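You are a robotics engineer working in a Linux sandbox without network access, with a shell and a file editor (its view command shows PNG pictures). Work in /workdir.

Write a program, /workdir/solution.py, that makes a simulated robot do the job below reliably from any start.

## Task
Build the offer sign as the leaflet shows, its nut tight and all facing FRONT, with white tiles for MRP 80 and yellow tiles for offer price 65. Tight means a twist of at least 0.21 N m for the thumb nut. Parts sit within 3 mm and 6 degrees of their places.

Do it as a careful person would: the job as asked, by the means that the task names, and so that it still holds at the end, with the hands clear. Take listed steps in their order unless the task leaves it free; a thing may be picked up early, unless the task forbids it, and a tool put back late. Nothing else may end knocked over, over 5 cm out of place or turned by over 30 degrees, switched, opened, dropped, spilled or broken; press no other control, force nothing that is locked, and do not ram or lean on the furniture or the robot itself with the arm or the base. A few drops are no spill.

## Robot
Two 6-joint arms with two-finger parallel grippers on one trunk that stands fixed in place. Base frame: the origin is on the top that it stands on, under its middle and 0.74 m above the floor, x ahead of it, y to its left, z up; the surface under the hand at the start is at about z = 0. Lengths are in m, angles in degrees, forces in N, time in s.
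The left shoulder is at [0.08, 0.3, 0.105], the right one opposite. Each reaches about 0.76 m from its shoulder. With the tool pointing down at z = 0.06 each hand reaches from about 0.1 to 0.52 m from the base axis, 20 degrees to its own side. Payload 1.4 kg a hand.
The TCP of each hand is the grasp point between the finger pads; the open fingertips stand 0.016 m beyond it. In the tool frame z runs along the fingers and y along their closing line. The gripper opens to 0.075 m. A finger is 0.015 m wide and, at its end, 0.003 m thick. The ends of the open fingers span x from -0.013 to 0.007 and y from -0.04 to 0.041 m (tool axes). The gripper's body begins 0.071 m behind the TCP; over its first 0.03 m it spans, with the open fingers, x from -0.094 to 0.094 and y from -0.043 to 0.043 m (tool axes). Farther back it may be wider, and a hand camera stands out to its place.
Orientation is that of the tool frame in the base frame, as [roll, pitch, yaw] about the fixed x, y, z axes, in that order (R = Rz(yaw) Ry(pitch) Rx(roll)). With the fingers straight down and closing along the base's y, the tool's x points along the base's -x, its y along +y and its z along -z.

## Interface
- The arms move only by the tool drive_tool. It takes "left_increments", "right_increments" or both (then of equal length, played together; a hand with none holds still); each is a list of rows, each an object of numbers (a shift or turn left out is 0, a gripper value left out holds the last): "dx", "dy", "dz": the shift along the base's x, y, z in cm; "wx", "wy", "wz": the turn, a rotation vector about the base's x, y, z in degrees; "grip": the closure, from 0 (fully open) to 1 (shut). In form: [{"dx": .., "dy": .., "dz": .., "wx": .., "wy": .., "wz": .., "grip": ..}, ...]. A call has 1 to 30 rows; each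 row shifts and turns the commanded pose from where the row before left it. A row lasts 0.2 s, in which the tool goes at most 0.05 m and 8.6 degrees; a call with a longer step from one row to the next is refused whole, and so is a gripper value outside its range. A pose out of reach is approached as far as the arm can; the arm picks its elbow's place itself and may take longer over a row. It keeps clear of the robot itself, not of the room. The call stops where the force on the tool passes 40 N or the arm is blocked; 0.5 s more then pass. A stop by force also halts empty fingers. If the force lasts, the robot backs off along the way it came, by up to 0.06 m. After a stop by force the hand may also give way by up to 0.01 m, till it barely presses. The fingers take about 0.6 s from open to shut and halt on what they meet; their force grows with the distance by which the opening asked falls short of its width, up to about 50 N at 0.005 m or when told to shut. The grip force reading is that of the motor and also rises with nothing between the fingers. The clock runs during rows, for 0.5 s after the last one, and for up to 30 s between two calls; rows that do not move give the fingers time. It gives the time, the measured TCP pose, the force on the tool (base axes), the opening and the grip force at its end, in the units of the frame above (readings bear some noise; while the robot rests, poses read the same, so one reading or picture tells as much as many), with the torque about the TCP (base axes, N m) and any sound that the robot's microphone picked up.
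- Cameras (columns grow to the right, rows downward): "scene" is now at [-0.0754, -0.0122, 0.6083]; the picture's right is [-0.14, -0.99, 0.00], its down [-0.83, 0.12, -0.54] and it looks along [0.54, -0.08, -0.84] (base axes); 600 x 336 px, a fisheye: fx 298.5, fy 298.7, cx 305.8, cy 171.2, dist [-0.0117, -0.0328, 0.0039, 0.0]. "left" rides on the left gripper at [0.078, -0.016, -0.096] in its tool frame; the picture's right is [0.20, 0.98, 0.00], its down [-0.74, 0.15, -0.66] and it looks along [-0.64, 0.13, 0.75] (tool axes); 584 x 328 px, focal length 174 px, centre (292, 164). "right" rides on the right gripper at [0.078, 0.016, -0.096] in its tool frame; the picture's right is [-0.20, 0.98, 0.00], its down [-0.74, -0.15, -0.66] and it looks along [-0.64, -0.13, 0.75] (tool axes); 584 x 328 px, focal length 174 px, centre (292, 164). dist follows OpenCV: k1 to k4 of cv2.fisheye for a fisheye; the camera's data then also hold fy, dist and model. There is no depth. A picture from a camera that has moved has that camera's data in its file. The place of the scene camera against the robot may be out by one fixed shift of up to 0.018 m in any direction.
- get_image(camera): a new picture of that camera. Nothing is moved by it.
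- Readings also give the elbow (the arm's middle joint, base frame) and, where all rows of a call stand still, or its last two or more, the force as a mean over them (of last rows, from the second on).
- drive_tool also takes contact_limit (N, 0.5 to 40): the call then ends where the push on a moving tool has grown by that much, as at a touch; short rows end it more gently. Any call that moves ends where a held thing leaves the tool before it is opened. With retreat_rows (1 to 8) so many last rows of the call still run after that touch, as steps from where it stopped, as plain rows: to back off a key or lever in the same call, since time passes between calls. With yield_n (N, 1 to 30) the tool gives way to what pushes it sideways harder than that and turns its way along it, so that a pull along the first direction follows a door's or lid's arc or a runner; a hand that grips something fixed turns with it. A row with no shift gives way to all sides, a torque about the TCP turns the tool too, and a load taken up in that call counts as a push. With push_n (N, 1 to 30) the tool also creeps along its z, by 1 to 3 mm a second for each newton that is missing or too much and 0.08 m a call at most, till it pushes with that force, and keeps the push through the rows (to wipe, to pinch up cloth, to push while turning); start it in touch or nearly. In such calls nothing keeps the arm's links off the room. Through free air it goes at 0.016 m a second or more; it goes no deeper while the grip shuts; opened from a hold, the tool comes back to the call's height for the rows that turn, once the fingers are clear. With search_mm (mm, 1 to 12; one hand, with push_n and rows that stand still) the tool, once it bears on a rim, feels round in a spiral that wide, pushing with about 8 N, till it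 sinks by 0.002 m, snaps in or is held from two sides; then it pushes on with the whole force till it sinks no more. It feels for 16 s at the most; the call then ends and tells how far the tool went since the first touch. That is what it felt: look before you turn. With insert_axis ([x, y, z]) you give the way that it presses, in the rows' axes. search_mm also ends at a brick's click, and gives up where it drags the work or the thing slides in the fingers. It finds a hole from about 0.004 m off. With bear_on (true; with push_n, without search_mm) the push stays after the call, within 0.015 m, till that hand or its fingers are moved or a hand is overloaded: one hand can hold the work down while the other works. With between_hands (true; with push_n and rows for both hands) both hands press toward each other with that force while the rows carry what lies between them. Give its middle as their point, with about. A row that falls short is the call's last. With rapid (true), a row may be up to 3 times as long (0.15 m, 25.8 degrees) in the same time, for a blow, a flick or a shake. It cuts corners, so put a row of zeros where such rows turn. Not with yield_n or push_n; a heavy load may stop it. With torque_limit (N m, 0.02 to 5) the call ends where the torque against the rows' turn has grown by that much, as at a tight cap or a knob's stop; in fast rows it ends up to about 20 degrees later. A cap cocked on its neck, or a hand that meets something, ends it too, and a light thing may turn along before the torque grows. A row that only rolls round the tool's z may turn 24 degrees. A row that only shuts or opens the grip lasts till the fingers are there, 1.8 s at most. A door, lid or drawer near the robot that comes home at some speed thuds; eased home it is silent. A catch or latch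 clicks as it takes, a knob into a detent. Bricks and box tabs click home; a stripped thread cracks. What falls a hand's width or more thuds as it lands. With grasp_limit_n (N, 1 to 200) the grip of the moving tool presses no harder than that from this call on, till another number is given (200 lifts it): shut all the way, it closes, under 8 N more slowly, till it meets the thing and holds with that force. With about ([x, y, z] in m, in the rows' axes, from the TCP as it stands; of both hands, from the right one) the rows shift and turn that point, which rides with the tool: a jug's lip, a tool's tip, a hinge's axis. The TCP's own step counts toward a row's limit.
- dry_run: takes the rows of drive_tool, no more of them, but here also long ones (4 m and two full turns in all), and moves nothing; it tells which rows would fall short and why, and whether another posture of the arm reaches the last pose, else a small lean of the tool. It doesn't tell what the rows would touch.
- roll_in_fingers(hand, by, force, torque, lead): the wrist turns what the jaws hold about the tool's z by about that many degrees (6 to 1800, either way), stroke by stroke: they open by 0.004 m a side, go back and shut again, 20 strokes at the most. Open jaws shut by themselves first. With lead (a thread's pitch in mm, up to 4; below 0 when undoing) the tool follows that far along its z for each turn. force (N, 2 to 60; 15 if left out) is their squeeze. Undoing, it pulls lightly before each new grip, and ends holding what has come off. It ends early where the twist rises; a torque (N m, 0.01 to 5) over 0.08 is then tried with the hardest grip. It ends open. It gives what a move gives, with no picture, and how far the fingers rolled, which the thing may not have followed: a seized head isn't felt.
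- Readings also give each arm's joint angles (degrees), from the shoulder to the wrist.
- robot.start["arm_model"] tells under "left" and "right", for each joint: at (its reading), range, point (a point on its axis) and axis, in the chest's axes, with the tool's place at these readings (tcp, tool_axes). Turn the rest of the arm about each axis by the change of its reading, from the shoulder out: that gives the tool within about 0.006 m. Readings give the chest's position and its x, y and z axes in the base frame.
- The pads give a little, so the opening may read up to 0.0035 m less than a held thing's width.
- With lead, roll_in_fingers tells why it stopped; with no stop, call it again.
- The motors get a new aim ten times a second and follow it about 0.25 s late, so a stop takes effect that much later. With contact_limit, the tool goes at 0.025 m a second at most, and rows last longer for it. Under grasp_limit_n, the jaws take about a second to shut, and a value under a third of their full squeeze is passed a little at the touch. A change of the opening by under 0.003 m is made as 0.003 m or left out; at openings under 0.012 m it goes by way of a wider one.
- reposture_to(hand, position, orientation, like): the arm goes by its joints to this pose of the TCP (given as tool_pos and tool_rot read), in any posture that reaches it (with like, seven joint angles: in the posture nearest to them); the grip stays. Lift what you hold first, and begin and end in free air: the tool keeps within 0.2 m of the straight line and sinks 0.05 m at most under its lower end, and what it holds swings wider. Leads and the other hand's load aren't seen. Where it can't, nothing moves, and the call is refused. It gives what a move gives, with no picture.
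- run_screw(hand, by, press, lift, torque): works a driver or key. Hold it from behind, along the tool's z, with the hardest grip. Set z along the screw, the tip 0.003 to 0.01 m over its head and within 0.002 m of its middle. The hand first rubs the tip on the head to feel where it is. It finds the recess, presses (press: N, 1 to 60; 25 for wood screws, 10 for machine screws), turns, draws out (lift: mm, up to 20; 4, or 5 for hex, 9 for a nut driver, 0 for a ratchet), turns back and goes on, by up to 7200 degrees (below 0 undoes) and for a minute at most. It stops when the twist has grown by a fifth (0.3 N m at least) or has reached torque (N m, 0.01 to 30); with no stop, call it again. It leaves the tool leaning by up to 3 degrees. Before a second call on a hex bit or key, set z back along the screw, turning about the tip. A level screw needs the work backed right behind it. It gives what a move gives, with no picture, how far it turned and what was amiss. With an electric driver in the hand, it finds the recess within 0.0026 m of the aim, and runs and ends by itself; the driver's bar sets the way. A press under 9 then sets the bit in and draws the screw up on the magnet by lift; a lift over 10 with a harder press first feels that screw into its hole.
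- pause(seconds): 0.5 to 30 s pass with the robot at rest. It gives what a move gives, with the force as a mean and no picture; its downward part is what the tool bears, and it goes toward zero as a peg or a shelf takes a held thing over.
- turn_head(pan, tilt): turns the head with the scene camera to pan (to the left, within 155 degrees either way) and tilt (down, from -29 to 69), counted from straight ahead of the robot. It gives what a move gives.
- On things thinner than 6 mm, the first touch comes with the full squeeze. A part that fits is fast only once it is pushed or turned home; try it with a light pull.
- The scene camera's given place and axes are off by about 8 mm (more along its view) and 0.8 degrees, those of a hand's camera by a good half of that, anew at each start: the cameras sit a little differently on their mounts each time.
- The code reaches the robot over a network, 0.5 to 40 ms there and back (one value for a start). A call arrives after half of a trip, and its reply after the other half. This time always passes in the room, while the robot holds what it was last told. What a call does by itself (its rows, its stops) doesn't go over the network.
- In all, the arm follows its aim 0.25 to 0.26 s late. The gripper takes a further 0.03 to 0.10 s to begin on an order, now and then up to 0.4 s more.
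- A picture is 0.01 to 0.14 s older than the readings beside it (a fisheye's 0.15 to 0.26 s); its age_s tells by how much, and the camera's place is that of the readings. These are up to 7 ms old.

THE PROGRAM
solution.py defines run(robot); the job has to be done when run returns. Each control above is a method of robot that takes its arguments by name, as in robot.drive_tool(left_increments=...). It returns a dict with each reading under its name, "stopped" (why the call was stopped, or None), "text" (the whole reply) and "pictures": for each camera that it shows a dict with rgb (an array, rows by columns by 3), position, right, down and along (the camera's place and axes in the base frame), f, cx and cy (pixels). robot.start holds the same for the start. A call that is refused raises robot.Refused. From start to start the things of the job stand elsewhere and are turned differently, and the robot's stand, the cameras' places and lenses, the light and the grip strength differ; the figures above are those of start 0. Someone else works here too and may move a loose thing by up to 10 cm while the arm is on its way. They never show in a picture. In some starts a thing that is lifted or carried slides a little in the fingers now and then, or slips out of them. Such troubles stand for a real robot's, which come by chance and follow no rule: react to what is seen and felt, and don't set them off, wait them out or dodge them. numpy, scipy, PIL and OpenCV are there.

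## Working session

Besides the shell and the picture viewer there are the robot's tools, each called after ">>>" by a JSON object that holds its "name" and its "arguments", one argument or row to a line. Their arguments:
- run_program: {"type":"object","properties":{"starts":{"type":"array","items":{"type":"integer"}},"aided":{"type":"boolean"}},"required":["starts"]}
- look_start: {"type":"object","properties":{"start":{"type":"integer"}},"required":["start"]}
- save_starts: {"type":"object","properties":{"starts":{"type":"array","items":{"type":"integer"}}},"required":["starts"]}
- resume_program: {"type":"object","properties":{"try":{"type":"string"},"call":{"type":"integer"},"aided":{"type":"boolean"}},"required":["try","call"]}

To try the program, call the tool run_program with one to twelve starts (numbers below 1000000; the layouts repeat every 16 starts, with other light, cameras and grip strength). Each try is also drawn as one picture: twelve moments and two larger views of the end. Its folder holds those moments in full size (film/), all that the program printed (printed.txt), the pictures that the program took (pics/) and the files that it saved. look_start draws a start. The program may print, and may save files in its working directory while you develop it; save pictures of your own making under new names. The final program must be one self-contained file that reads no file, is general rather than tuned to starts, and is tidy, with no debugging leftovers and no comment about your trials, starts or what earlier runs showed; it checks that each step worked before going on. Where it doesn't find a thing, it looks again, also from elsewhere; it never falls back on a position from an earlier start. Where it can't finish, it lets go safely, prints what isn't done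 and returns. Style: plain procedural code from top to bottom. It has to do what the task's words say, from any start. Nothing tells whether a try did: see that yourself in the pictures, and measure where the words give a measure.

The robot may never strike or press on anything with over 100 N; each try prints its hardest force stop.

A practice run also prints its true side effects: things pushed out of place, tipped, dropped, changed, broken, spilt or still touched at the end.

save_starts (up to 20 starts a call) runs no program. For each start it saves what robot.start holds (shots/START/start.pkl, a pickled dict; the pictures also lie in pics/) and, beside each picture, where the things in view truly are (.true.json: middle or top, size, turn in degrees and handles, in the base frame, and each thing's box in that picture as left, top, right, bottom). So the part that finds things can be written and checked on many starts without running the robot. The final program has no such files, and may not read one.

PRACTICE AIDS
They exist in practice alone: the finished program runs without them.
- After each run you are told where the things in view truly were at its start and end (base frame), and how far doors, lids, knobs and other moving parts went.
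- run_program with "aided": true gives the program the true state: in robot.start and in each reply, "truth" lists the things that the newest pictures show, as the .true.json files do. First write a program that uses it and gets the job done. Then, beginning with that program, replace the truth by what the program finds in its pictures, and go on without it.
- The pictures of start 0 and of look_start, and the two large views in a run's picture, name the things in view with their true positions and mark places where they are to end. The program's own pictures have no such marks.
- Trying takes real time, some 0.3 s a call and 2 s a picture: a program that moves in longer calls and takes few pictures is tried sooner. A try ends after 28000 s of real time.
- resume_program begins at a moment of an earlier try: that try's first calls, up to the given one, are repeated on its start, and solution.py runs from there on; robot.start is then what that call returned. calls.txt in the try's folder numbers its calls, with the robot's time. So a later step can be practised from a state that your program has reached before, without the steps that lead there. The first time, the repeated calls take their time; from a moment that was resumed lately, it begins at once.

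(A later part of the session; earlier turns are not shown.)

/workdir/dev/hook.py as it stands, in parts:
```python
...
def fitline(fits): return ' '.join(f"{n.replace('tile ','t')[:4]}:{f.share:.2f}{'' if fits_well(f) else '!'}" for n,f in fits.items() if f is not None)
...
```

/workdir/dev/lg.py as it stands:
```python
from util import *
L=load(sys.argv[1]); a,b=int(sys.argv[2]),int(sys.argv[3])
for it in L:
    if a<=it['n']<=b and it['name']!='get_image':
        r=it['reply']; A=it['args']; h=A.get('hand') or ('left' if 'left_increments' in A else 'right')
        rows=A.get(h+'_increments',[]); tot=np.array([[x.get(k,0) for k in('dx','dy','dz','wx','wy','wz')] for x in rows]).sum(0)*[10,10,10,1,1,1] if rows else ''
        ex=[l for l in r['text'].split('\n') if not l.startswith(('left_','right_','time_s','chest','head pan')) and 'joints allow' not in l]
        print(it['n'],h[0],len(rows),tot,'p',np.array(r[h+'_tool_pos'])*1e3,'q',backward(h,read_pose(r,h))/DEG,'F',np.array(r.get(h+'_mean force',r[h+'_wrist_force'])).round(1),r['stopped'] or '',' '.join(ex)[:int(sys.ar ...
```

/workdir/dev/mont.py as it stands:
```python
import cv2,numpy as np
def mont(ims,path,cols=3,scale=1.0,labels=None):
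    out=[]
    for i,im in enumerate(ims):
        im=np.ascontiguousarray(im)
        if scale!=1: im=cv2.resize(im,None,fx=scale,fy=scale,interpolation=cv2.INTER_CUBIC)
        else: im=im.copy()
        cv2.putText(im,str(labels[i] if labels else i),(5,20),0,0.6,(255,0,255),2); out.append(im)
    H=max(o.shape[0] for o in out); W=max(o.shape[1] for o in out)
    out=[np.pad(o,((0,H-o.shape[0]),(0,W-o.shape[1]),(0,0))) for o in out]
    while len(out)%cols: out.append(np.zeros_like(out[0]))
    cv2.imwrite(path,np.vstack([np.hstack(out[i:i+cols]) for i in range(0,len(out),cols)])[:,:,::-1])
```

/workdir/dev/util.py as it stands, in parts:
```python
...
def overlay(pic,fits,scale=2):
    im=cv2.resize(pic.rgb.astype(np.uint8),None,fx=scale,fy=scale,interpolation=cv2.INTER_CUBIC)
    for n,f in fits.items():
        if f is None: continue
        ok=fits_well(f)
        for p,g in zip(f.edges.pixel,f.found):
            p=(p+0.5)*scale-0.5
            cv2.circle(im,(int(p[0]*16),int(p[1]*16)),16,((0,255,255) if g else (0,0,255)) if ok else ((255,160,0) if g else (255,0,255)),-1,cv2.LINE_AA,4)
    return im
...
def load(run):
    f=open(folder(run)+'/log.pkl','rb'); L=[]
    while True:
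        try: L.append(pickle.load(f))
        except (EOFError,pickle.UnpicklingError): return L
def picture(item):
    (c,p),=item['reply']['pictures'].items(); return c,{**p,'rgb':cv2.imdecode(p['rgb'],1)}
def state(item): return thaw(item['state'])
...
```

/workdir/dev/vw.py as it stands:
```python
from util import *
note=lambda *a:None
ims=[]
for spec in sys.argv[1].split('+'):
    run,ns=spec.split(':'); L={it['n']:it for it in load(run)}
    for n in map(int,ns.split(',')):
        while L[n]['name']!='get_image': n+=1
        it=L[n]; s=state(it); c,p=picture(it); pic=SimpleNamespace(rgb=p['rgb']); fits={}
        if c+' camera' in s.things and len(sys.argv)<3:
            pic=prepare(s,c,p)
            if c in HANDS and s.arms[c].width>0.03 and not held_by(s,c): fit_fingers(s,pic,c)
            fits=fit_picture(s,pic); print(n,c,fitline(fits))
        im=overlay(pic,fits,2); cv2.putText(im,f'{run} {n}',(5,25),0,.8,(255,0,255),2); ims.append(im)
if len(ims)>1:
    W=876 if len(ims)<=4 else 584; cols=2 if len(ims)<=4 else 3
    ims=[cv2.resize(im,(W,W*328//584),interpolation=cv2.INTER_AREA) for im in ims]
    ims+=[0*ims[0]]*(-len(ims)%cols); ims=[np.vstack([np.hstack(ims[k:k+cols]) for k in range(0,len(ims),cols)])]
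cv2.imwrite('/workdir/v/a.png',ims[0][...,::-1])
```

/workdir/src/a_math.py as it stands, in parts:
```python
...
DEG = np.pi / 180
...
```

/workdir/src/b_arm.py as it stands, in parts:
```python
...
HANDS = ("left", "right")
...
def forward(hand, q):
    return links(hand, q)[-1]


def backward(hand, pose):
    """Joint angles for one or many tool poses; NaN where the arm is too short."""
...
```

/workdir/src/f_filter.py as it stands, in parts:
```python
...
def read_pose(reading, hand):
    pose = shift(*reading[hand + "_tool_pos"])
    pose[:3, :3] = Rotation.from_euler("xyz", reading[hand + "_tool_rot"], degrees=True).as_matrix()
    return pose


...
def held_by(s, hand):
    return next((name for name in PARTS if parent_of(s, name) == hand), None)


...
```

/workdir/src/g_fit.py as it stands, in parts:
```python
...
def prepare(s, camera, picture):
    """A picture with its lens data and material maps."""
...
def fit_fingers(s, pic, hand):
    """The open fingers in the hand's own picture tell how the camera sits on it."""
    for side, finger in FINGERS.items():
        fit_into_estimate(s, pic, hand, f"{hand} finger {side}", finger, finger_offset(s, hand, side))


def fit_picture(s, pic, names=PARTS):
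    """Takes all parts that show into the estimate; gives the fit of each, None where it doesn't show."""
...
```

View /workdir/runs/022_start1/film.png

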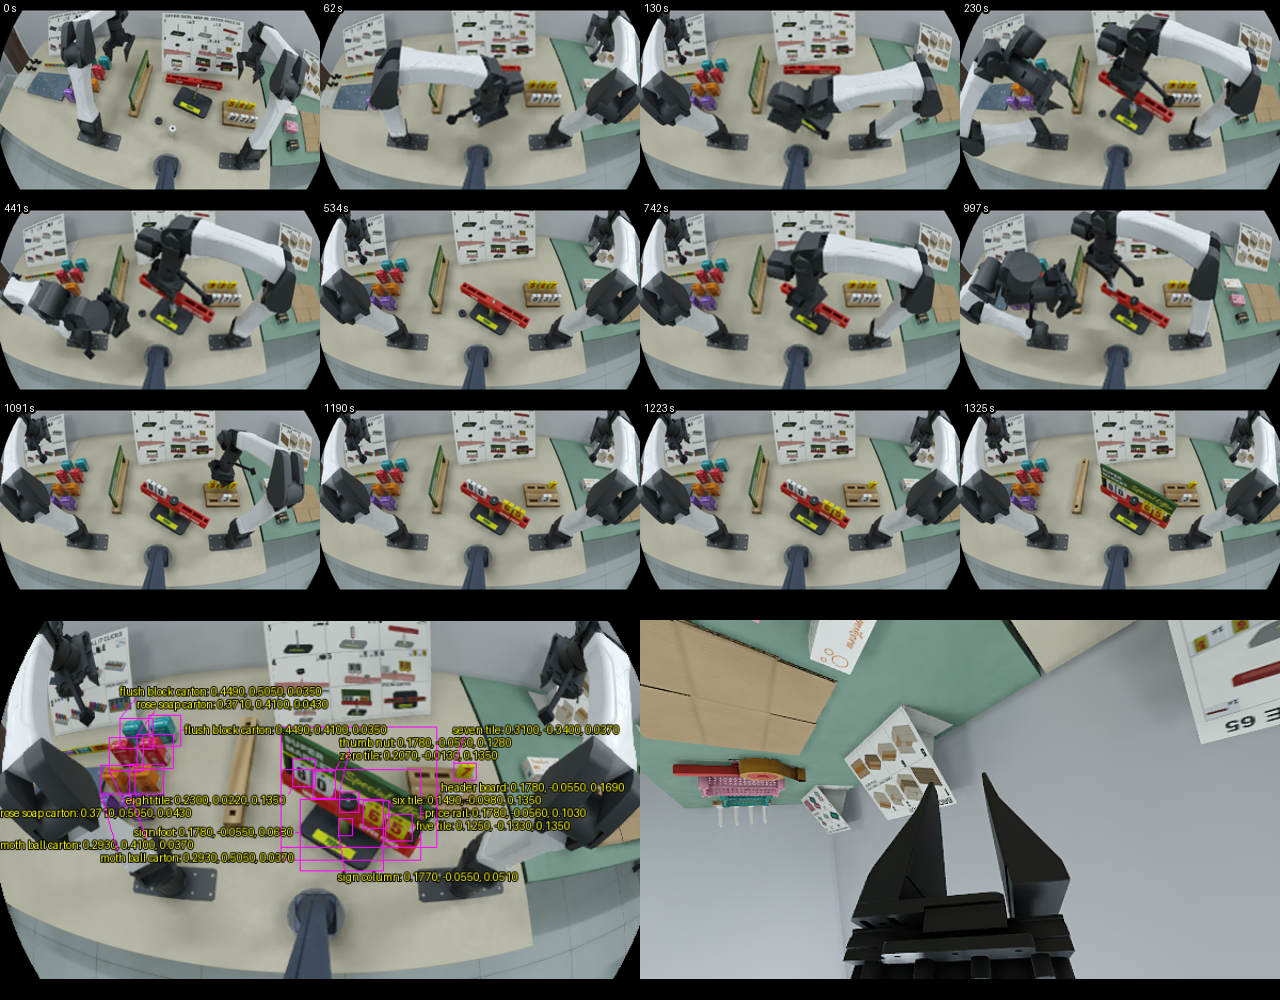

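```bash
cd /workdir && grep -v "look\|found\|read tile\|CHECK" runs/022_start1/notes.txt | sed 's/  */ /g' | cut -c1-150 | head -120
```

```text
#22 28s rail front 1 0.91 0
#23 31s site 227 [ 172.7 -56.9 0. -0. -0. -125.2] 1.34 3.25 ['column']
#23 35s PICK column left 1 [ 0. 0. 58. 0. 0. -67.5]
#32 41s lifted left F=[ 0. -0.7 -4.2] T=[-0.09, -0.04, -0.02] w=24.8
#39 46s set down column err [ 4. -0.2 0. 0. ]
#41 49s SLIDE right [ 0. 0. 82. 0. 0. 165.] [ 172.7 -56.9 -0. -0. -0. -125.2]
#50 55s slid right F=[11.1 6. -5.8] T=[0.02, 0.23, 0.26] w=7.6 1 [-69.4 116.3 3.3 2.2 1.3 15.1] [ 533.7 -132.8 922.3 33.3 -72.7 68. ]
#51 56s slid right F=[11.6 6.6 -4.8] T=[-0.17, 0.15, 0.11] w=7.6 3 [-51.8 81.9 3.3 2.6 2.2 9. ] [1002.7 217.8 1301.2 99. -164.8 76.3]
#52 57s slid right F=[ 9.8 5.3 -3.6] T=[0.02, 0.07, 0.02] w=7.6 5 [-28.1 40.4 1.9 1.4 1.6 4.2] [1125.4 449.6 1587.1 135.8 -217.9 60.9]
#53 58s slid right F=[11.1 6. -4.9] T=[0.05, 0.1, 0.02] w=7.6 -1 [-5.8 4.3 1.7 0.7 1.1 0.1] [1279.4 577.1 1914.3 151.8 -248.3 70.9]
#54 59s slid right F=[12.7 6.5 -2.2] T=[-0.17, 0.13, 0.11] w=7.6 -1 [-5.9 4. 1.6 0.7 1.2 -0. ] [1400. 770.2 2161.5 172.5 -280.2 74.9]
#55 59s slid right F=[12.3 5.4 -1.6] T=[-0.16, 0.22, 0.14] w=7.6 -1 [-5.7 3.7 1.5 0.7 1.2 0.1] [1519.2 1010.6 2336.4 196. -308.2 82.9]
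#56 60s slid right F=[13.5 4.4 -1.4] T=[-0.12, 0.19, 0.12] w=7.6 -1 [-5.8 3.5 1.2 0.7 1.2 0.1] [1614.7 1224.2 2493.5 222. -336.3 89.5]
#61 64s foot foot err [ 2.4 -0.7 0. 0.1] [-5.4 5.6 0. 0. 0. 1.3]
#63 67s PICK column right 1 [ 0. 0. 58. 6.9 -34.5 21.8]
#73 74s lifted right F=[ 0.7 -0.3 -5.2] T=[0.06, -0.11, 0.01] w=23.5
#87 88s lined column [ 0.1 0.2 -0.3 -0. -0.5 -0.2] err [ 3.6 -0.1 0.8 -0. ]
#89 89s lined column [ 0. 0.2 -0.2 -0.1 -0.4 -0.2] err [ 2.6 -0.1 0.8 -0. ]
#90 90s dip right [-0.2 -0. -4.1 0.1 -1.3 -0.1] F=[-1.6 -1.4 -0.9] T=[0.04, 0.01, -0.01] w=23.2
#92 92s lower right -12.1 [ 0.5 0.3 -10.1 -0.1 0.2 -0.1] F=[1.2 4.1 3.8] T=[-0.1, 0.03, 0.0] w=23.2
#93 93s lower right -18.1 [ 0.4 0.2 -15.7 -0. 0.3 -0.1] F=[2.4 3.4 3.8] T=[-0.1, 0.09, 0.03] w=23.2
#94 94s lower right -45.7 [ 0. -0.2 -42.1 -0.1 0.6 -0. ] F=[3.2 3.3 3.4] T=[-0.06, 0.08, 0.04] w=23.2
#95 96s lower right -72.1 [ 0.1 -0.1 -70.1 -0. 0.1 0. ] F=[ 0.3 -0.3 2.6] T=[-0.07, 0.03, 0.01] w=23.2
#96 97s lower right -100 [ -0.1 -0.3 -99.1 -0. 0.3 0. ] F=[ 1. -0. 3.1] T=[-0.06, 0.11, -0.03] w=23.2
#97 98s lower right -122 [ -0.2 -0.1 -119.7 -0. 0.3 0. ] F=[ 1.1 -0.6 5.6] T=[-0.24, 0.16, -0.03] w=23.2
#102 101s placed column [ 0. 0. 0.4 -0.2 0.1 0. ] err [ 2.7 -0.6 0.4 -0. ]
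#105 105s PICK rail right 1 [ 0. 0. 22.5 11. -0. 179.7]
#119 114s lifted right F=[-1.6 -0.5 -5.1] T=[0.02, -0.07, -0.08] w=27.8
#136 137s lined rail [ 0.2 -0.9 -0.7 -1.1 0. 0.2] err [ 3.5 -0.4 0.3 0.3]
#139 139s lined rail [ 0.3 -0.9 -0.7 -1. -0. 0.2] err [ 3.5 -0.5 0.3 0.3]
#142 141s lined rail [ 0.1 -0.2 -0.6 -0.8 -0. 0.1] err [ 3.1 -0.7 0.4 0.2]
#143 143s dip right [-0.7 -0.4 -5.1 -0.7 -0.9 0.1] F=[-1.6 -2.4 -1.9] T=[0.0, -0.02, -0.03] w=27.8
#145 145s lower right -13 [ -0.9 1.4 -13.9 -0.2 -0. -0. ] F=[3.7 5.2 2.1] T=[-0.05, 0.1, 0.09] w=27.8
#146 147s lower right -43.9 [ -0.8 0.8 -16.8 -0.6 3.8 0.1] F=[ 2.1 0.4 17.4] T=[-0.24, 0.1, 0.07] w=27.8
#146 147s NOT IN rail [-16.78]
#155 158s lined rail [-0.2 -0.3 -0. -0.1 -0.3 -0.3] err [ 3.1 -1.4 -0. -0.2]
#157 160s lined rail [-0.2 -0.4 -0. -0.1 -0.4 -0.3] err [ 3.1 -1.4 -0. -0.2]
#158 161s dip right [-0.7 -0.1 -2.5 0.1 -0.9 -0.4] F=[-1.9 -1.6 -0.5] T=[0.0, 0.01, 0.04] w=27.8
#160 164s lower right -10.4 [ -0.5 -0. -11.1 -0. 0.2 -0.3] F=[2.1 5.9 2.2] T=[-0.03, 0.05, -0.09] w=27.8
#161 165s lower right -19.1 [ -0.4 -0.1 -15.8 -0.1 0.3 -0.3] F=[1.2 5.1 4. ] T=[-0.1, -0.02, -0.08] w=27.8
#162 167s lower right -45.8 [ -0.6 -0.3 -17.1 -0.5 3.5 -0.1] F=[-0.9 -0.5 21. ] T=[-0.3, 0.0, -0.03] w=27.8
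#162 167s NOT IN rail [-17.09]
#178 183s lined rail [-0.6 0.6 0.6 -0.2 0.4 -0.2] err [ 3.1 -0.5 0.6 -0. ]
#190 191s lined rail [-0.1 -0.1 -0. -1.5 0.1 -0.4] err [ 3.3 -0.6 -0. -0.3]
#191 192s dip right [-1. -0.1 -5.2 -1.3 -0.9 -0.4] F=[-2.1 -2.5 -1.6] T=[-0.04, 0.03, -0.01] w=27.8
#193 195s lower right -12.8 [ -0.9 1.3 -12.2 -0.3 -0.1 -0.7] F=[4.1 5.1 2.6] T=[-0.01, 0.06, 0.06] w=27.8
#194 196s lower right -42.2 [ -0.9 1. -16.2 -0.7 3.9 -0.5] F=[ 1.8 1.1 16.4] T=[-0.27, 0.09, -0.08] w=27.8
#194 196s NOT IN rail [-16.24]
#195 198s SETBACK the rail doesn't go in
#213 219s lined rail [ 0.4 0.7 -0.2 -0.6 -0.1 -0.4] err [ 3.7 -0.5 -0.2 -0.2]
#225 230s lined rail [ 0.4 0.3 -0.2 -0.9 -0.1 -0.8] err [ 3.4 -0.2 -0.2 -0.6]
#237 239s lined rail [ 0.1 0.7 -0.1 -1.1 0.1 -0.1] err [ 3.8 -0.2 -0.1 0.1]
#249 248s lined rail [ 0.9 0.1 -1.2 -1.4 0.3 -0.1] err [ 2.9 -0.5 -0.2 0.1]
#260 257s dip right [-0.2 0. -3.3 -1.3 -0.3 -0.4] F=[-1.6 -2.1 -1.4] T=[-0.03, 0.02, 0.04] w=27.8
#262 259s lower right -11.5 [ -0.9 1. -10.9 -0.3 0.1 -0.6] F=[4.1 5. 2.2] T=[-0.03, 0.09, 0.09] w=27.8
#263 260s lower right -18.9 [ -1. 0.5 -15.7 0. 0.2 -0.2] F=[3.7 4.7 3.6] T=[-0.07, 0.06, -0.05] w=27.8
#264 262s lower right -45.7 [ -0.9 0.4 -17. -0.5 4.1 -0. ] F=[ 1.1 0.8 18. ] T=[-0.26, 0.05, -0.08] w=27.8
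#264 262s NOT IN rail [-16.99]
#273 275s lined rail [ 0.3 -0.2 -0.6 -0.2 -0.6 0. ] err [ 3. -0.9 0.4 0.2]
#275 276s lined rail [ 0.3 -0.3 -0.6 -0.2 -0.6 0. ] err [ 3. -0.8 0.4 0.2]
#276 278s dip right [-0.8 -0.4 -3.8 -0.1 -1.1 -0. ] F=[-1.3 -1.3 -0.3] T=[-0.01, 0.04, -0.02] w=27.8
#278 280s lower right -12 [ -1.3 -0.4 -12.3 -0.1 0.1 -0.2] F=[3.3 5.5 2.5] T=[-0.06, 0.07, 0.09] w=27.8
#279 282s lower right -42.3 [ -1.2 -0.7 -16.9 -0.5 3.4 -0.1] F=[ 1.6 1. 16.3] T=[-0.22, 0.12, 0.02] w=27.8
#279 282s NOT IN rail [-16.86]
#285 292s lined rail [ 0.2 -0.5 0.3 -0. -0.3 -0.1] err [ 3.8 -0.6 0.3 0.1]
#289 295s lined rail [ 0.2 0.1 0.4 0. -0.3 0.5] err [ 3.4 0. 0.4 -0.3]
#290 296s dip right [-0.8 -0.1 -4.7 0.2 -1.3 0.5] F=[-1.9 -2. -1.2] T=[-0.09, 0.01, -0.02] w=27.8
#292 299s lower right -12.3 [ -1.6 -0.3 -12.4 -0.1 0.3 0.2] F=[2.4 5.2 1.9] T=[-0.04, 0.06, 0.04] w=27.8
#293 300s lower right -42.4 [ -1.5 -0.4 -16.5 -0.6 3.9 0.1] F=[ 0. 2. 16.4] T=[-0.25, 0.0, 0.06] w=27.8
#293 300s NOT IN rail [-16.46]
#294 302s SETBACK the rail doesn't go in
#305 318s lined rail [ 0.1 0.1 -0.1 0.1 -0.2 -0.1] err [ 3.4 -0.9 -0.1 0.1]
#307 320s lined rail [ 0.1 0.1 -0.1 0.1 -0.2 -0.1] err [ 3.4 -0.9 -0.1 0.1]
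#308 321s dip right [-0.6 0. -6. 0.3 -1.5 -0.1] F=[-2.3 -3.5 -3. ] T=[-0.02, -0.05, -0.05] w=27.8
#310 324s lower right -14 [ -0.5 0. -13.2 0.1 -0.2 -0.1] F=[1.5 6.2 2.3] T=[-0.12, 0.03, -0.06] w=27.8
#311 325s lower right -43.2 [ -0.6 -0.2 -16.9 -0.5 3.3 0.1] F=[-0.6 2.4 16.4] T=[-0.25, 0.01, -0.1] w=27.8
#311 325s NOT IN rail [-16.9]
#327 343s lined rail [ 0.7 0.7 -0.6 -0.3 -0.6 -0.1] err [ 3.5 -0.7 0.4 0.1]
#332 347s lined rail [ 0.5 0.1 -0.5 -0.4 -0.5 -0.6] err [ 3.1 -0.3 0.5 -0.4]
#335 349s lined rail [ 0.4 0.1 -0.3 -0.4 -0.5 -0.6] err [ 3.2 -0.1 0.7 -0.4]
#336 350s dip right [ 0. 0.1 -3.6 -0.3 -1.1 -0.6] F=[-1.4 -1.8 -0.5] T=[-0.03, 0.06, -0.05] w=27.8
#338 352s lower right -11.1 [ -1. 1. -11. -0.1 0.2 -0.5] F=[3.4 5.1 2.2] T=[-0.04, 0.11, -0.05] w=27.8
#339 353s lower right -19 [ -1.1 0.8 -15.4 -0.2 0.5 -0.2] F=[3.3 5.2 4.5] T=[-0.08, 0.02, -0.1] w=27.8
#340 355s lower right -45.4 [ -1. 0.2 -16.8 -0.3 3.3 0.1] F=[ 1.9 -0.9 22. ] T=[-0.23, 0.12, 0.05] w=27.8
#340 355s NOT IN rail [-16.8]
#351 365s lined rail [ 0.4 -0.2 -0.1 -0. -0.3 -0.5] err [ 3. 0. -0.1 -0.3]
#354 367s lined rail [ 0.3 -0.1 -0.1 -0.1 -0.3 -0.4] err [ 3.1 -0.9 -0.1 -0.2]
#355 368s dip right [-0.2 -0.3 -5.3 0.1 -1.5 -0.5] F=[-2.3 -3.6 -2.6] T=[-0.01, 0.03, -0.01] w=27.8
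#357 370s lower right -13.1 [ -1.1 -0.3 -12.2 -0.1 -0. -0.1] F=[3.1 5.6 2.2] T=[-0.05, 0.02, -0.07] w=27.8
#358 372s lower right -42.2 [ -1.2 -0.9 -16.4 -0.5 3.8 0.2] F=[ 1.2 2. 16. ] T=[-0.23, 0.03, -0.06] w=27.8
#358 372s NOT IN rail [-16.36]
#359 373s SETBACK the rail doesn't go in
#370 386s lined rail [-0.1 -0.1 0.5 -0.3 -0.2 -0.1] err [ 3.3 -0.6 -0.5 0.1]
#372 387s lined rail [-0.1 -0.1 0.5 -0.3 -0.3 -0.1] err [ 3.3 -0.6 0.6 0.1]
#373 388s dip right [-0.8 0. -4.7 -0. -1.5 -0.1] F=[-2. -2.1 -1.6] T=[0.01, 0.03, -0.04] w=27.8
#375 390s lower right -12.8 [ -1. 0.6 -13. 0. -0.1 -0. ] F=[3.3 5.6 2.2] T=[-0.03, 0.09, -0.02] w=27.8
#376 391s lower right -43 [ -0.5 0.7 -43.9 0. 0.2 -0.1] F=[3.4 5.4 1.4] T=[-0.01, 0.07, 0.02] w=27.8
#377 392s lower right -52 [ 0.3 0.4 -50.1 0.1 0. -0. ] F=[2. 0.6 5.2] T=[-0.09, 0.04, 0.06] w=27.8
#382 395s placed rail [ 0.1 0.4 0.3 -0.3 -0. -0. ] err [3. 0. 0.3 0.1]
#385 400s PICK nut left 0.43 [ 0. 0. 19.5 -32.8 0. 177. ]
#385 400s SETBACK the left arm finds no clear way
#386 403s PICK nut left 0.436 [ 0. 0. 19.5 -32.8 0. 177. ]
#386 403s SETBACK the left arm finds no clear way
#387 405s PICK nut left 0.44 [ 0. 0. 19.5 -32.8 0. 177. ]
#405 419s lifted left F=[-1.6 -0.1 -3.9] T=[-0.09, -0.05, 0.02] w=30.8
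#412 431s SETBACK the nut can't be made out in the fingers
#427 443s lined nut [-3.6 1.7 -1.2 0.3 1.7 -1.2] err [ 2.3 -0.4 1.8 -0. ]
#432 446s lined nut [-0.2 0.2 0.9 -0. 0.6 -1.4] err [ 2.1 -0.4 1.9 -0. ]
#433 448s dip left [ 0. -0.4 -4. -1.1 0.9 -1.4] F=[-3.1 5.1 -1.4] T=[-0.07, -0.03, 0.02] w=30.6
#435 450s lower left -11 [ 0.1 -0.9 -7.2 -0.7 0.3 0.6] F=[ 5.4 -6.8 5.8] T=[0.39, -0.03, -0.09] w=30.6
#436 451s lower left -11 [ 0.3 -1.1 -7.2 -0.5 0.1 0.8] F=[ 5.6 -7.4 5.3] T=[0.52, 0.08, 0.06] w=30.6
#441 454s placed nut [-0.1 -0.2 1.4 -0. -0.1 0. ] err [ 2.8 -0.5 1.4 -0. ]
#454 467s stroke right -75 0.11 F=[3. 5.5 2.9] T=[0.1, 0.0, 0.11] w=30.6
#461 476s stroke right -75 0.12 F=[3.1 5.3 2.6] T=[0.14, 0.13, 0.12] w=30.6
#468 486s stroke right -75 0.11 F=[2.8 4.9 2.8] T=[0.19, 0.09, 0.11] w=30.6
#475 497s stroke right -75 0.11 F=[1.3 5. 2.9] T=[0.26, -0.21, 0.11] w=30.6
#482 508s stroke right -75 0.1 F=[2.6 4.7 3.3] T=[0.04, 0.01, 0.1] w=30.6
#489 518s stroke right -75 0.13 F=[2.6 4.8 2. ] T=[0.27, 0.06, 0.13] w=30.6
#496 529s stroke right -75 0.1 F=[2.2 4.6 2.2] T=[0.26, -0.02, 0.1] w=30.6
#503 540s stroke right -75 0.1 F=[2.8 5.6 3.5] T=[-0.02, 0.07, 0.1] w=30.6
```

```bash
cd /workdir && grep -v "look\|found\|read tile\|CHECK" runs/022_start1/notes.txt | sed 's/  */ /g' | cut -c1-150 | tail -n +125 | grep -v "stroke right -75 0.1"; cd dev; python vw.py 22/1:408,410,412,768,774,812
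```

```text
#551 625s stroke right -25 0.32 F=[2.6 6.2 3.2] T=[0.0, 0.04, 0.32] w=31.1
#557 630s stroke right 32 0.54 F=[2. 3.1 2. ] T=[-0.15, 0.46, 0.54] w=30.6
#560 632s SETBACK the right arm stopped: out of reach
#569 639s stroke right 25 0.27 F=[-3.8 -5.7 0.1] T=[-0.03, 0.01, 0.27] w=30.8
#575 642s stroke right 32 0.58 F=[-1.9 -5.6 -9.7] T=[-0.08, 0.2, 0.58] w=30.6
#582 649s nut nut [ -0. -0. 120. -0. 0. -0.] [ 0.2 0.3 86.4 -0.1 -0. -0.2] err [ 2.9 -1.1 0.1 -0. ]
#584 652s PICK tile 2 right 1 [ 0. 0. 53. 21.9 -0. 178.7]
#592 658s lifted right F=[ 0.2 0.3 -4.1] T=[-0.01, -0.08, 0.04] w=11.0
#597 671s SETBACK the tile 2 can't be made out in the fingers
#609 689s lined tile 2 [-0.6 0.5 -0.7 -0.2 0.5 -0.1] err [ 3.7 -0.1 1.7 -0.4]
#614 692s lined tile 2 [ 0.1 -0.3 -0.2 -0.2 0.6 -0.7] err [ 3.7 -0.3 1.2 -0. ]
#615 693s dip right [-0.5 -0.1 -5.7 -0.1 -0.3 -0.7] F=[-3.1 -5.8 -3.6] T=[0.05, 0.01, 0.05] w=11.0
#617 696s lower right -13.8 [ -0. 0.3 -14.9 -0.1 -0.3 -0.3] F=[4. 7.7 5.1] T=[-0.07, 0.06, -0.08] w=11.0
#622 699s placed tile 2 [0.1 0.1 0.3 0.1 0.1 0.1] err [ 4.2 -0.6 0.7 0.8]
#625 703s PICK tile 0 right 1 [ 0. 0. 53. 21.9 -0. 178.7]
#634 709s lifted right F=[-0.3 0.7 -4.1] T=[0.01, -0.01, 0.03] w=11.0
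#643 725s lined tile 0 [-0.6 -0.2 -0.1 0.2 -0. -0.2] err [ 4.3 -0.5 2.3 0.5]
#653 732s lined tile 0 [-0.2 -0.2 -0.2 0.1 0.2 -0.6] err [4.1 0.3 2.3 0.2]
#654 733s dip right [-0.5 0. -4.5 0.3 -0.6 -0.6] F=[-2. -2.3 -0.3] T=[0.01, -0.02, -0.01] w=11.0
#656 736s lower right -12.5 [ 0.8 0.7 -13.8 -0.4 -0.7 -0.4] F=[1.7 7. 4.2] T=[-0.05, 0.02, -0.11] w=11.0
#657 737s lower right -18 [ 0.4 0.6 -14.1 -0.4 -0. -0.3] F=[3.2 5.4 6.2] T=[-0.09, 0.13, -0.07] w=11.0
#662 742s placed tile 0 [ 0.1 0.1 -0.3 -0.1 0.2 0.1] err [ 3.5 -0.2 0.1 -0.3]
#665 747s PICK tile 4 right 1 [ 0. 0. 53. 11. -0. 179.7]
#675 755s lifted right F=[-0.3 0.1 -4.1] T=[0.02, -0.07, 0.08] w=11.0
#682 770s lined tile 4 [-0.3 0.4 1. 0.2 0.6 -0.2] err [ 3. -0.2 1.4 -0.5]
#684 772s lined tile 4 [-0.6 0.3 1.1 0.2 0.9 -0.1] err [ 3.1 0.2 2.6 -0.4]
#687 774s lined tile 4 [ 0.1 -0.1 -0.6 0.3 0.7 -0.6] err [ 3.4 -0.1 1.8 0.1]
#688 776s dip right [-0.3 -0. -6.9 0.6 -1.1 -0.6] F=[-1.4 -3.4 -3.2] T=[0.04, 0.02, -0.02] w=11.0
#690 780s lower right -14.9 [ -0.3 0.1 -14. 0.4 0.1 -0.4] F=[1.2 4.8 3.8] T=[-0.09, -0.02, -0.11] w=11.0
#691 781s lower right -18 [ -0.3 0.2 -14.3 0.3 0.5 -0.1] F=[0.6 4.9 5.5] T=[-0.16, 0.0, -0.08] w=11.0
#696 785s placed tile 4 [-0.1 -0.1 0.2 0.1 -0.1 0.5] err [ 2.7 -1. 0.7 1.2]
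#699 789s PICK tile 3 right 1 [ 0. 0. 53. 21.9 -0. 178.7]
#708 796s lifted right F=[-0. -0.3 -4.1] T=[0.01, -0.03, 0.04] w=11.0
#708 798s SETBACK the right arm finds no clear way
#718 816s lined tile 3 [-0.3 -0.1 0.7 -0. -0.2 -0.8] err [ 2.9 0.4 1.2 -0.1]
#720 819s lined tile 3 [-0.4 -0.1 0.7 -0. -0.2 -0.7] err [ 2.9 0.5 1.2 -0. ]
#721 820s dip right [-0.6 0.1 -5.9 0.5 -2.6 -0.8] F=[-2. -1.6 -1.6] T=[0.04, -0.01, 0.0] w=11.0
#723 823s lower right -13.9 [ 0. 0.2 -13.3 -0.2 0.4 -0. ] F=[-0.6 3.6 3.2] T=[-0.08, -0.03, -0.08] w=11.0
#724 824s lower right -18 [ -0. 0.5 -15.6 -0. 0.3 -0.1] F=[0.9 0.4 7.8] T=[-0.09, 0.01, 0.07] w=11.0
#729 828s placed tile 3 [ 0. 0.1 -1.4 -0.6 0. -0.1] err [ 3.1 -0.7 -0.9 -0.4]
#732 831s PICK header left 1 [-50. 0. 95. 0. -35. 0.]
#737 834s SETBACK the header doesn't show where it was
#739 837s PICK header left 1 [-50. 0. 95. 0. -35. 0.]
#744 841s SETBACK the header doesn't show where it was
#746 844s PICK header left 1 [-50. 0. 95. 0. -35. 0.]
#751 848s SETBACK the header doesn't show where it was
#753 851s PICK header left 1 [-50. 0. 95. 0. -35. 0.]
#758 855s SETBACK the header doesn't show where it was
#760 857s PICK header left 1 [-50. 0. 95. 0. -35. 0.]
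#767 863s lifted left F=[-3.8 2.3 -4.8] T=[-0.04, -0.09, 0.1] w=7.4
#787 887s lined header [ 1.8 -1.2 1.1 0.2 -0.8 -0.4] err [ 3.9 -1.7 -0. 0.2]
#799 894s lined header [-0.3 -0.4 0. 0.1 -0.4 0.2] err [ 3.8 -1.4 -0.1 -0.2]
#811 902s lined header [-0.5 0.5 0.2 0.5 -0.5 -0.2] err [ 4.6 -1.8 0.1 0.4]
#812 904s dip left [-0.6 0.5 -2.8 -0.1 -0.2 -0.1] F=[-2.2 1.6 -0.4] T=[0.1, -0.03, 0.06] w=7.4
#814 906s lower left -11 [ -0.7 1.1 -12.7 -0.2 0. 0.3] F=[ 5.8 -4.9 3.6] T=[0.11, 0.07, -0.11] w=7.4
#815 907s lower left -18 [ -0.6 1. -16.1 0.4 -0.1 0.1] F=[ 5.7 -4.6 4.9] T=[0.21, 0.04, 0.0] w=7.4
#820 912s placed header [-0.1 0.1 -0. 0.2 -0.1 0.2] err [ 3.2 -1.1 0.4 -0.1]
409 left foot:0.92 rail:1.00 rack:1.00 stan:0.86 nut:0.76 t0:0.96 t1:1.00 t3:0.82 t4:0.64
411 right foot:0.66 rail:0.95 rack:0.50 stan:0.67 head:0.70 colu:0.97 t0:0.91 t3:0.96 t4:0.93
412 right foot:0.67 rail:0.97 rack:0.54 stan:0.70 head:0.65 colu:0.96 t0:0.87 t3:1.00 t4:0.89
770 left foot:1.00 rail:0.93 rack:0.95 head:0.45 nut:0.88 t0:0.67 t2:0.42! t3:0.55 t4:0.44! t5:0.82
774 right foot:0.73 rail:0.72 rack:0.76 stan:0.97 head:0.46 nut:0.64 t0:0.63 t1:0.89 t3:0.67 t4:1.00 t5:0.89
813 right foot:0.79 rail:0.65 rack:0.74 stan:0.95 head:0.49 nut:0.71 t0:0.57 t1:0.82 t3:0.74 t4:1.00 t5:0.96
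```

```bash
cd /workdir/dev; python vw.py 22/1:411,595,735,813; grep "^#59[3-7]\|^#73[3-7]" ../runs/022_start1/notes.txt; python lg.py 22/1 556 561 330
```

```text
411 right foot:0.66 rail:0.95 rack:0.50 stan:0.67 head:0.70 colu:0.97 t0:0.91 t3:0.96 t4:0.93
596 left foot:1.00 rail:0.81 nut:0.50 colu:0.94 t2:0.40! t3:0.65 t4:0.80 t5:0.45
736 left rail:1.00 stan:0.81 head:0.33!
813 right foot:0.79 rail:0.65 rack:0.74 stan:0.95 head:0.49 nut:0.71 t0:0.57 t1:0.82 t3:0.74 t4:1.00 t5:0.96
#594 663s    look right foot:1.00 rail:0.97 stan:0.88 head:0.75 t2:0.79
#596 670s    look left  foot:1.00 rail:0.81 nut:0.50 colu:0.94 t2:0.40! t3:0.65 t4:0.80 t5:0.45
#597 671s    look left  foot:1.00 rail:0.83 nut:0.46 colu:0.85 t2:0.37! t3:0.65 t4:0.90 t5:0.09!
#597 671s SETBACK the tile 2 can't be made out in the fingers
#734 833s    look left  stan:1.00 head:0.49
#736 834s    look left  rail:1.00 stan:0.81 head:0.33!
#737 834s    look left  rail:1.00 stan:0.77 head:0.34!
#737 834s SETBACK the header doesn't show where it was
556 r 3 [-2.7   0.62  0.24 -0.05  0.1  -4.47] p [174.9 -51.  147.6] q [ 69.01   7.8   90.8   80.91  -2.71 -36.21] F [4.2 3.9 2.7]  
557 r 3 [ 4.87 -2.54  1.51  0.21 -0.03 -5.27] p [176.3 -52.  147.5] q [ 68.29   7.79  90.82  80.62  -2.65 -33.12] F [2.  3.1 2. ]  
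558 r 4 [-0.23  2.27  3.4  -0.61  0.99  4.47] p [175.9 -52.4 147.5] q [ 68.23   7.91  90.71  80.86  -2.85 -33.2 ] F [-3.8 -6.6 -8.4]  
559 r 1 [0 0 0 0 0 0] p [175.5 -53.4 151.5] q [ 68.21   7.88  89.84  81.89  -2.88 -33.22] F [-2.8 -5.5 -5.4]  
560 r 7 [ 1.77 -3.81 47.15  3.45 -1.37 -0.65] p [175.6 -53.  172.9] q [ 68.25   8.77  83.91  87.01  -2.83 -33.18] F [-2.7 -6.1 -5.1]  right hand out of reach, approached as far as the arm can: row 3 (row 3: joint 4 at its end (1 is at the shoulder); short by 0.006 m and 0.0 degrees)
561 r 8 [-3.7  -5.04  7.98  1.48 -2.04 40.1 ] p [174.7 -52.3 179. ] q [ 72.57   3.63  88.16  87.33  -1.91 -68.01] F [2.8 6.  3.3]  
```

View /workdir/v/a.png

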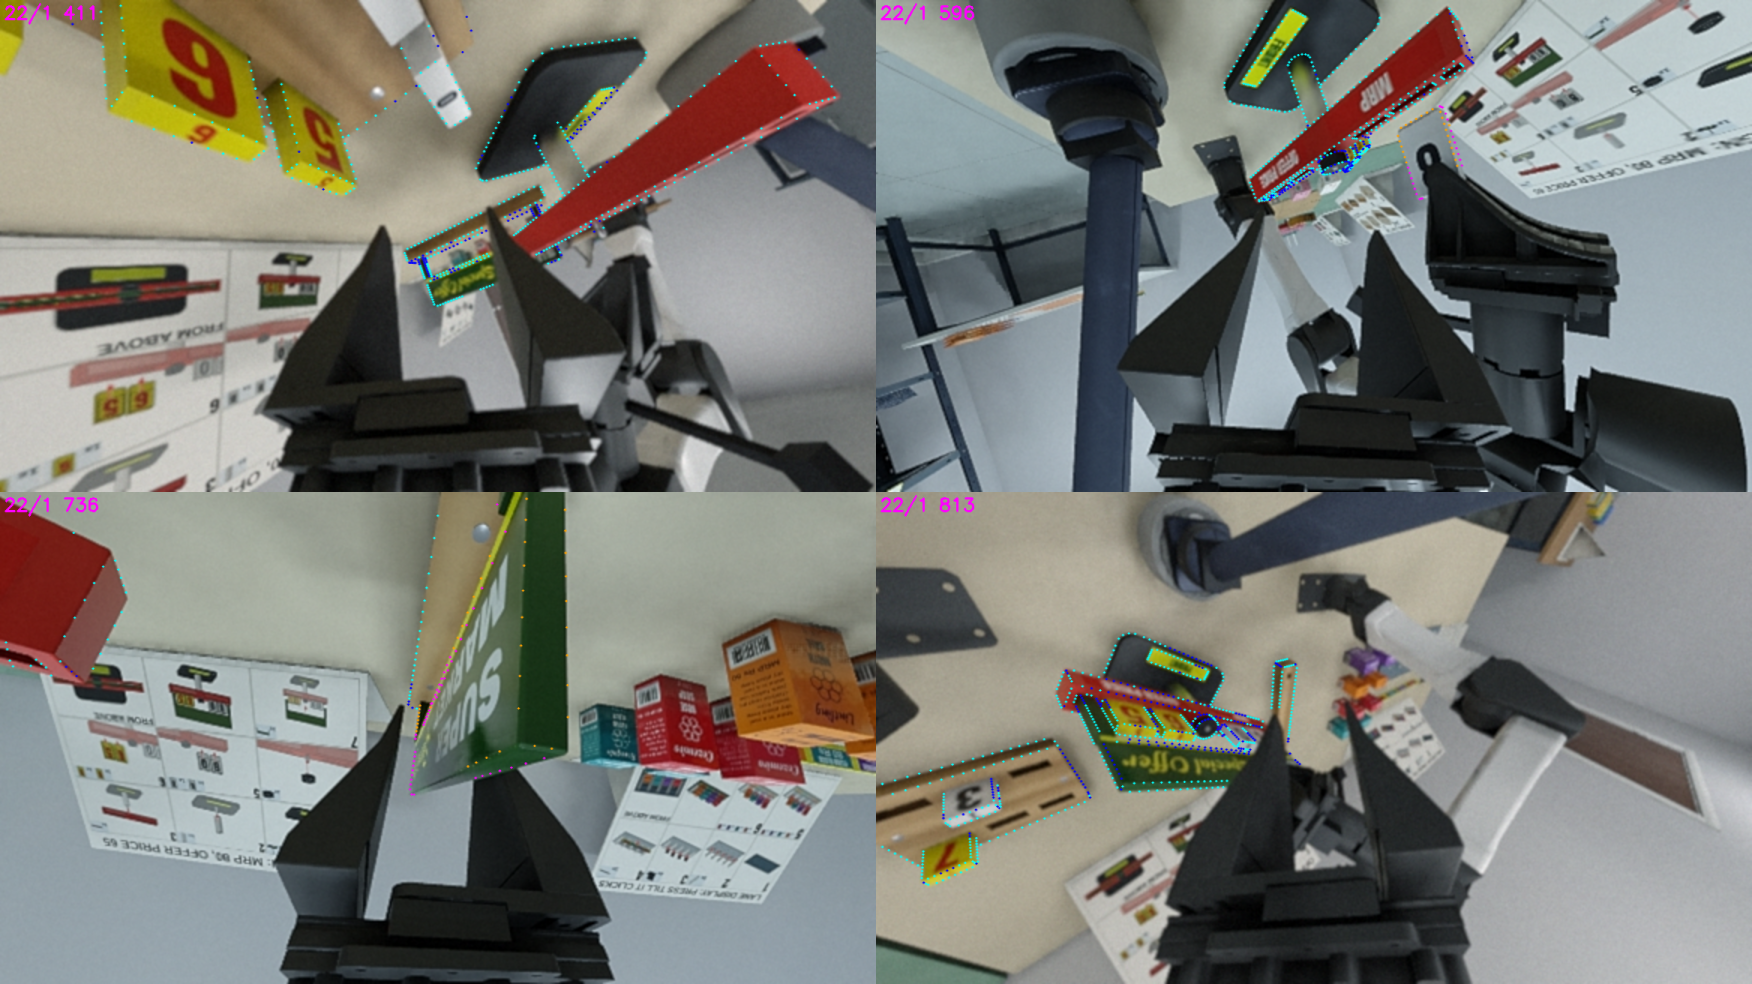

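```bash
cd /workdir/dev; cat > zv.py <<'E'
from util import *
# zoomed view: python zv.py run n x0 y0 x1 y1
run,n=sys.argv[1],int(sys.argv[2]); L={it['n']:it for it in load(run)}
while L[n]['name']!='get_image': n+=1
it=L[n]; s=state(it); c,p=picture(it); pic=prepare(s,c,p)
if c in HANDS and s.arms[c].width>0.03 and not held_by(s,c): fit_fingers(s,pic,c)
fits=fit_picture(s,pic); print(n,c,fitline(fits), {k:round(f.surprise,1) for k,f in fits.items() if f})
x0,y0,x1,y1=map(int,sys.argv[3:7]); k=max(2,min(1500//(x1-x0),900//(y1-y0)))
cv2.imwrite('/workdir/v/a.png',overlay(pic,fits,k)[y0*k:y1*k,x0*k:x1*k,::-1])
E
sed -i 's/cv2.circle(im,(int(p\[0\]\*16),int(p\[1\]\*16)),16,/cv2.circle(im,(int(p[0]*16),int(p[1]*16)),max(16,scale*5),/' util.py; python zv.py 22/1 813 100 80 340 220
```

```text
813 right foot:0.79 rail:0.65 rack:0.74 stan:0.95 head:0.49 nut:0.71 t0:0.57 t1:0.82 t3:0.74 t4:1.00 t5:0.96 {'foot': np.float64(0.1), 'rail': np.float64(0.2), 'rack': np.float64(0.0), 'stand': np.float64(0.3), 'header': np.float64(0.0), 'nut': np.float64(0.0), 'tile 0': np.float64(0.1), 'tile 1': np.float64(0.0), 'tile 3': np.float64(0.1), 'tile 4': np.float64(0.1), 'tile 5': np.float64(0.3)}
```

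View /workdir/v/a.png

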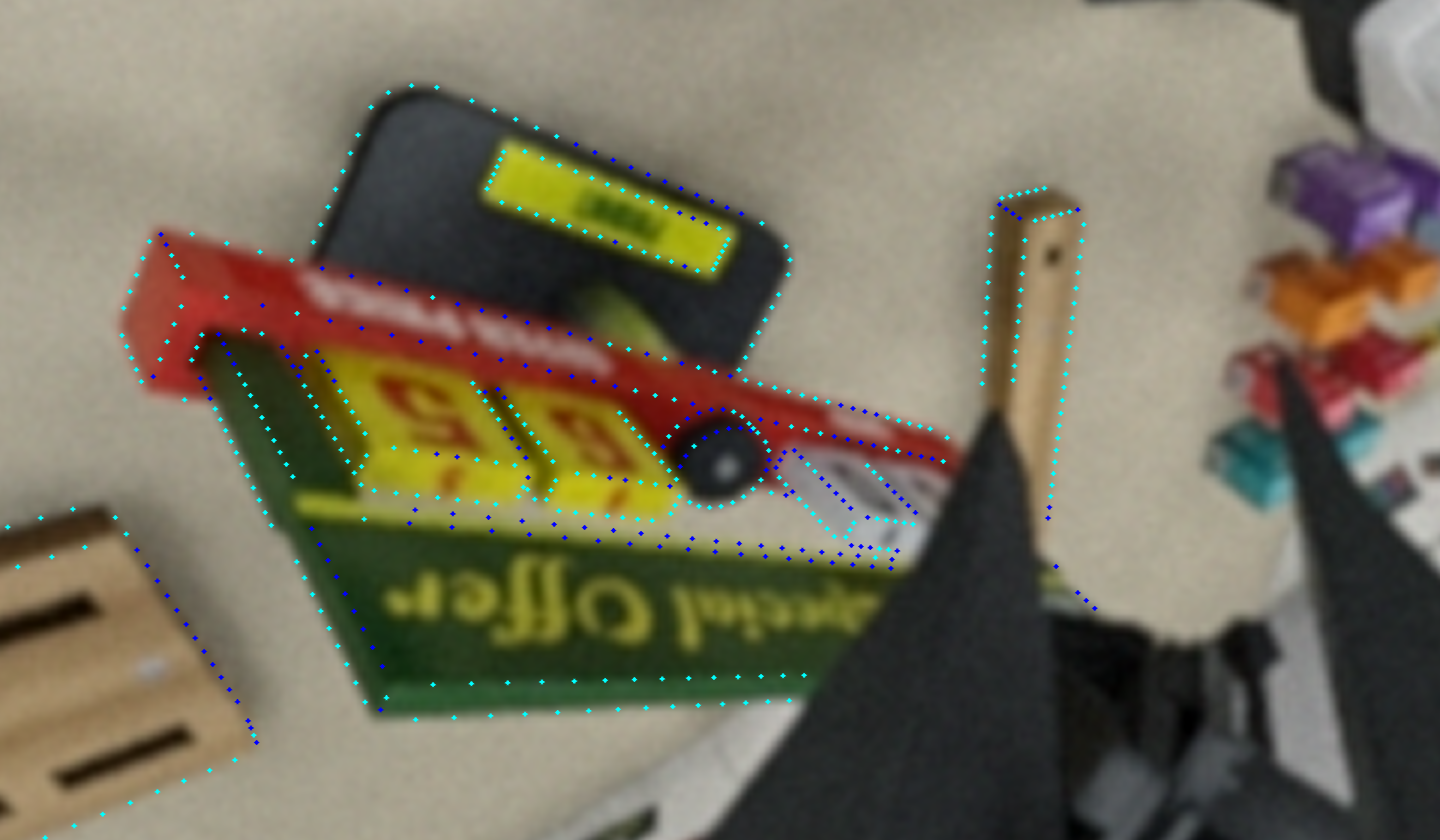

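```bash
cd /workdir/dev; cat > k4.py <<'E'
from util import *
import json
for run in sys.argv[1:]:
    L=load(run); P={}; top={h:0 for h in HANDS}; nshort=0
    st=pickle.load(open(f'/workdir/shots/{int(run.split("/")[1])%16}/start.pkl','rb')) if 0 else None
    for it in L:
        r=it['reply']
        if it['name']=='get_image':
            s=state(it)
            if not P: P={h:forward(h,s.arms[h].aim) for h in HANDS}
            if it['n']%60<2 and nshort==0: print(it['n'],'drift',*[((backward(h,P[h])-s.arms[h].aim)/DEG).round(1) for h in HANDS],'stick mean',*[(s.arms[h].sticks.mean(0)/DEG).round(1) for h in HANDS])
            continue
        if it['name']!='drive_tool' or not P: continue
        a=it['args']; h='left' if 'left_increments' in a else 'right'; q4=[]
        for x in a[h+'_increments']:
            P[h][:3,3]+=np.array([x.get(k,0) for k in('dx','dy','dz')])/100
            P[h][:3,:3]=Rotation.from_rotvec([x.get(k,0) for k in('wx','wy','wz')],degrees=True).as_matrix()@P[h][:3,:3]
            q4.append(backward(h,P[h])[3]/DEG)
        if 'out of reach' in r['text']:
            nshort+=1; print(it['n'],h,'highest ok',top[h],'rows',np.round(q4,1)[:8],re.search(r'out of reach.*',r['text'])[0][44:150],'q',backward(h,read_pose(r,h))/DEG)
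        elif nshort==0: top[h]=max(top[h],max(q4))
E
python k4.py 22/1 22/13 22/12
```

```text
61 drift [-0.   0.3 -0.8  0.1  0.1 -0. ] [-0.4  0.5 -1.1  0.3  0.1 -0.6] stick mean [ 0.   0.1  0.   0.  -0.   0. ] [ 0.  0. -0.  0.  0.  0.]
121 drift [ 0.1  0.1 -0.7  0.1  0.2 -0.1] [-0.7  0.4 -1.2  0.1 -0.4 -1. ] stick mean [ 0.   0.1  0.   0.  -0.   0. ] [ 0.  -0.2  0.3 -0.3  0.   0.1]
560 right highest ok 88.812897677492 rows [84.9 86.6 88.3 88.6 88.6 88.6 88.6] an: row 3 (row 3: joint 4 at its end (1 is at the shoulder); short by 0.006 m and 0.0 degrees) q [ 68.25   8.77  83.91  87.01  -2.83 -33.18]
61 drift [-0.1 -0.4 -0.2 -0.1 -0.1 -0. ] [-0.1 -0.1 -0.1 -0.2  0.  -0.1] stick mean [ 0.   0.2  0.   0.1  0.  -0. ] [0. 0. 0. 0. 0. 0.]
121 drift [ 0.1 -0.5  0.4 -0.4 -0.  -0.2] [-0.1  0.4 -1.3  0.7 -0.4 -0.2] stick mean [ 0.   0.2  0.   0.1  0.  -0. ] [ 0.   0.   0.4 -0.2 -0.6  0. ]
142 right highest ok 84.80313479636439 rows [55.  54.5 54.  53.5 53.1 52.6 52.2 51.7] an: row 15 (row 15: the arm can't take that pose from this posture; short by 0.024 m and 6.0 degrees) q [-111.18  -23.6    77.79  221.23    2.16 -162.92]
180 drift [ 0.3  0.1 -0.4  0.1  0.3  0.3] [-0.5 -0.5 -0.2  0.1 -0.1 -0.2] stick mean [0.  0.1 0.  0.  0.  0. ] [ 0.   0.1 -0.1 -0.  -0.1  0. ]
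377 left highest ok 88.05875371882404 rows [ 76.   76.3  76.6  77.   77.3  77.5 180.1  76.3] an: row 7 (row 7: the arm can't take that pose from this posture; short by 0.005 m and 1.0 degrees) q [-57.92 -48.42  90.06  77.15 -10.11 -31.37]
448 left highest ok 88.05875371882404 rows [nan nan nan nan nan nan nan nan] an: row 15 (row 15: the arm can't take that pose from this posture; short by 0.008 m and 2.0 degrees) q [139.92 -24.12  78.01 199.68 -17.78 142.93]
449 left highest ok 88.05875371882404 rows [108.2 109.1 109.8 110.3 110.7 111.  111.2 111.3] an: row 11 (row 11: joint 4 at its end (1 is at the shoulder); short by 0.007 m and 3.0 degrees) q [-68.39 -41.1   77.72  87.7    9.76 -63.54]
```

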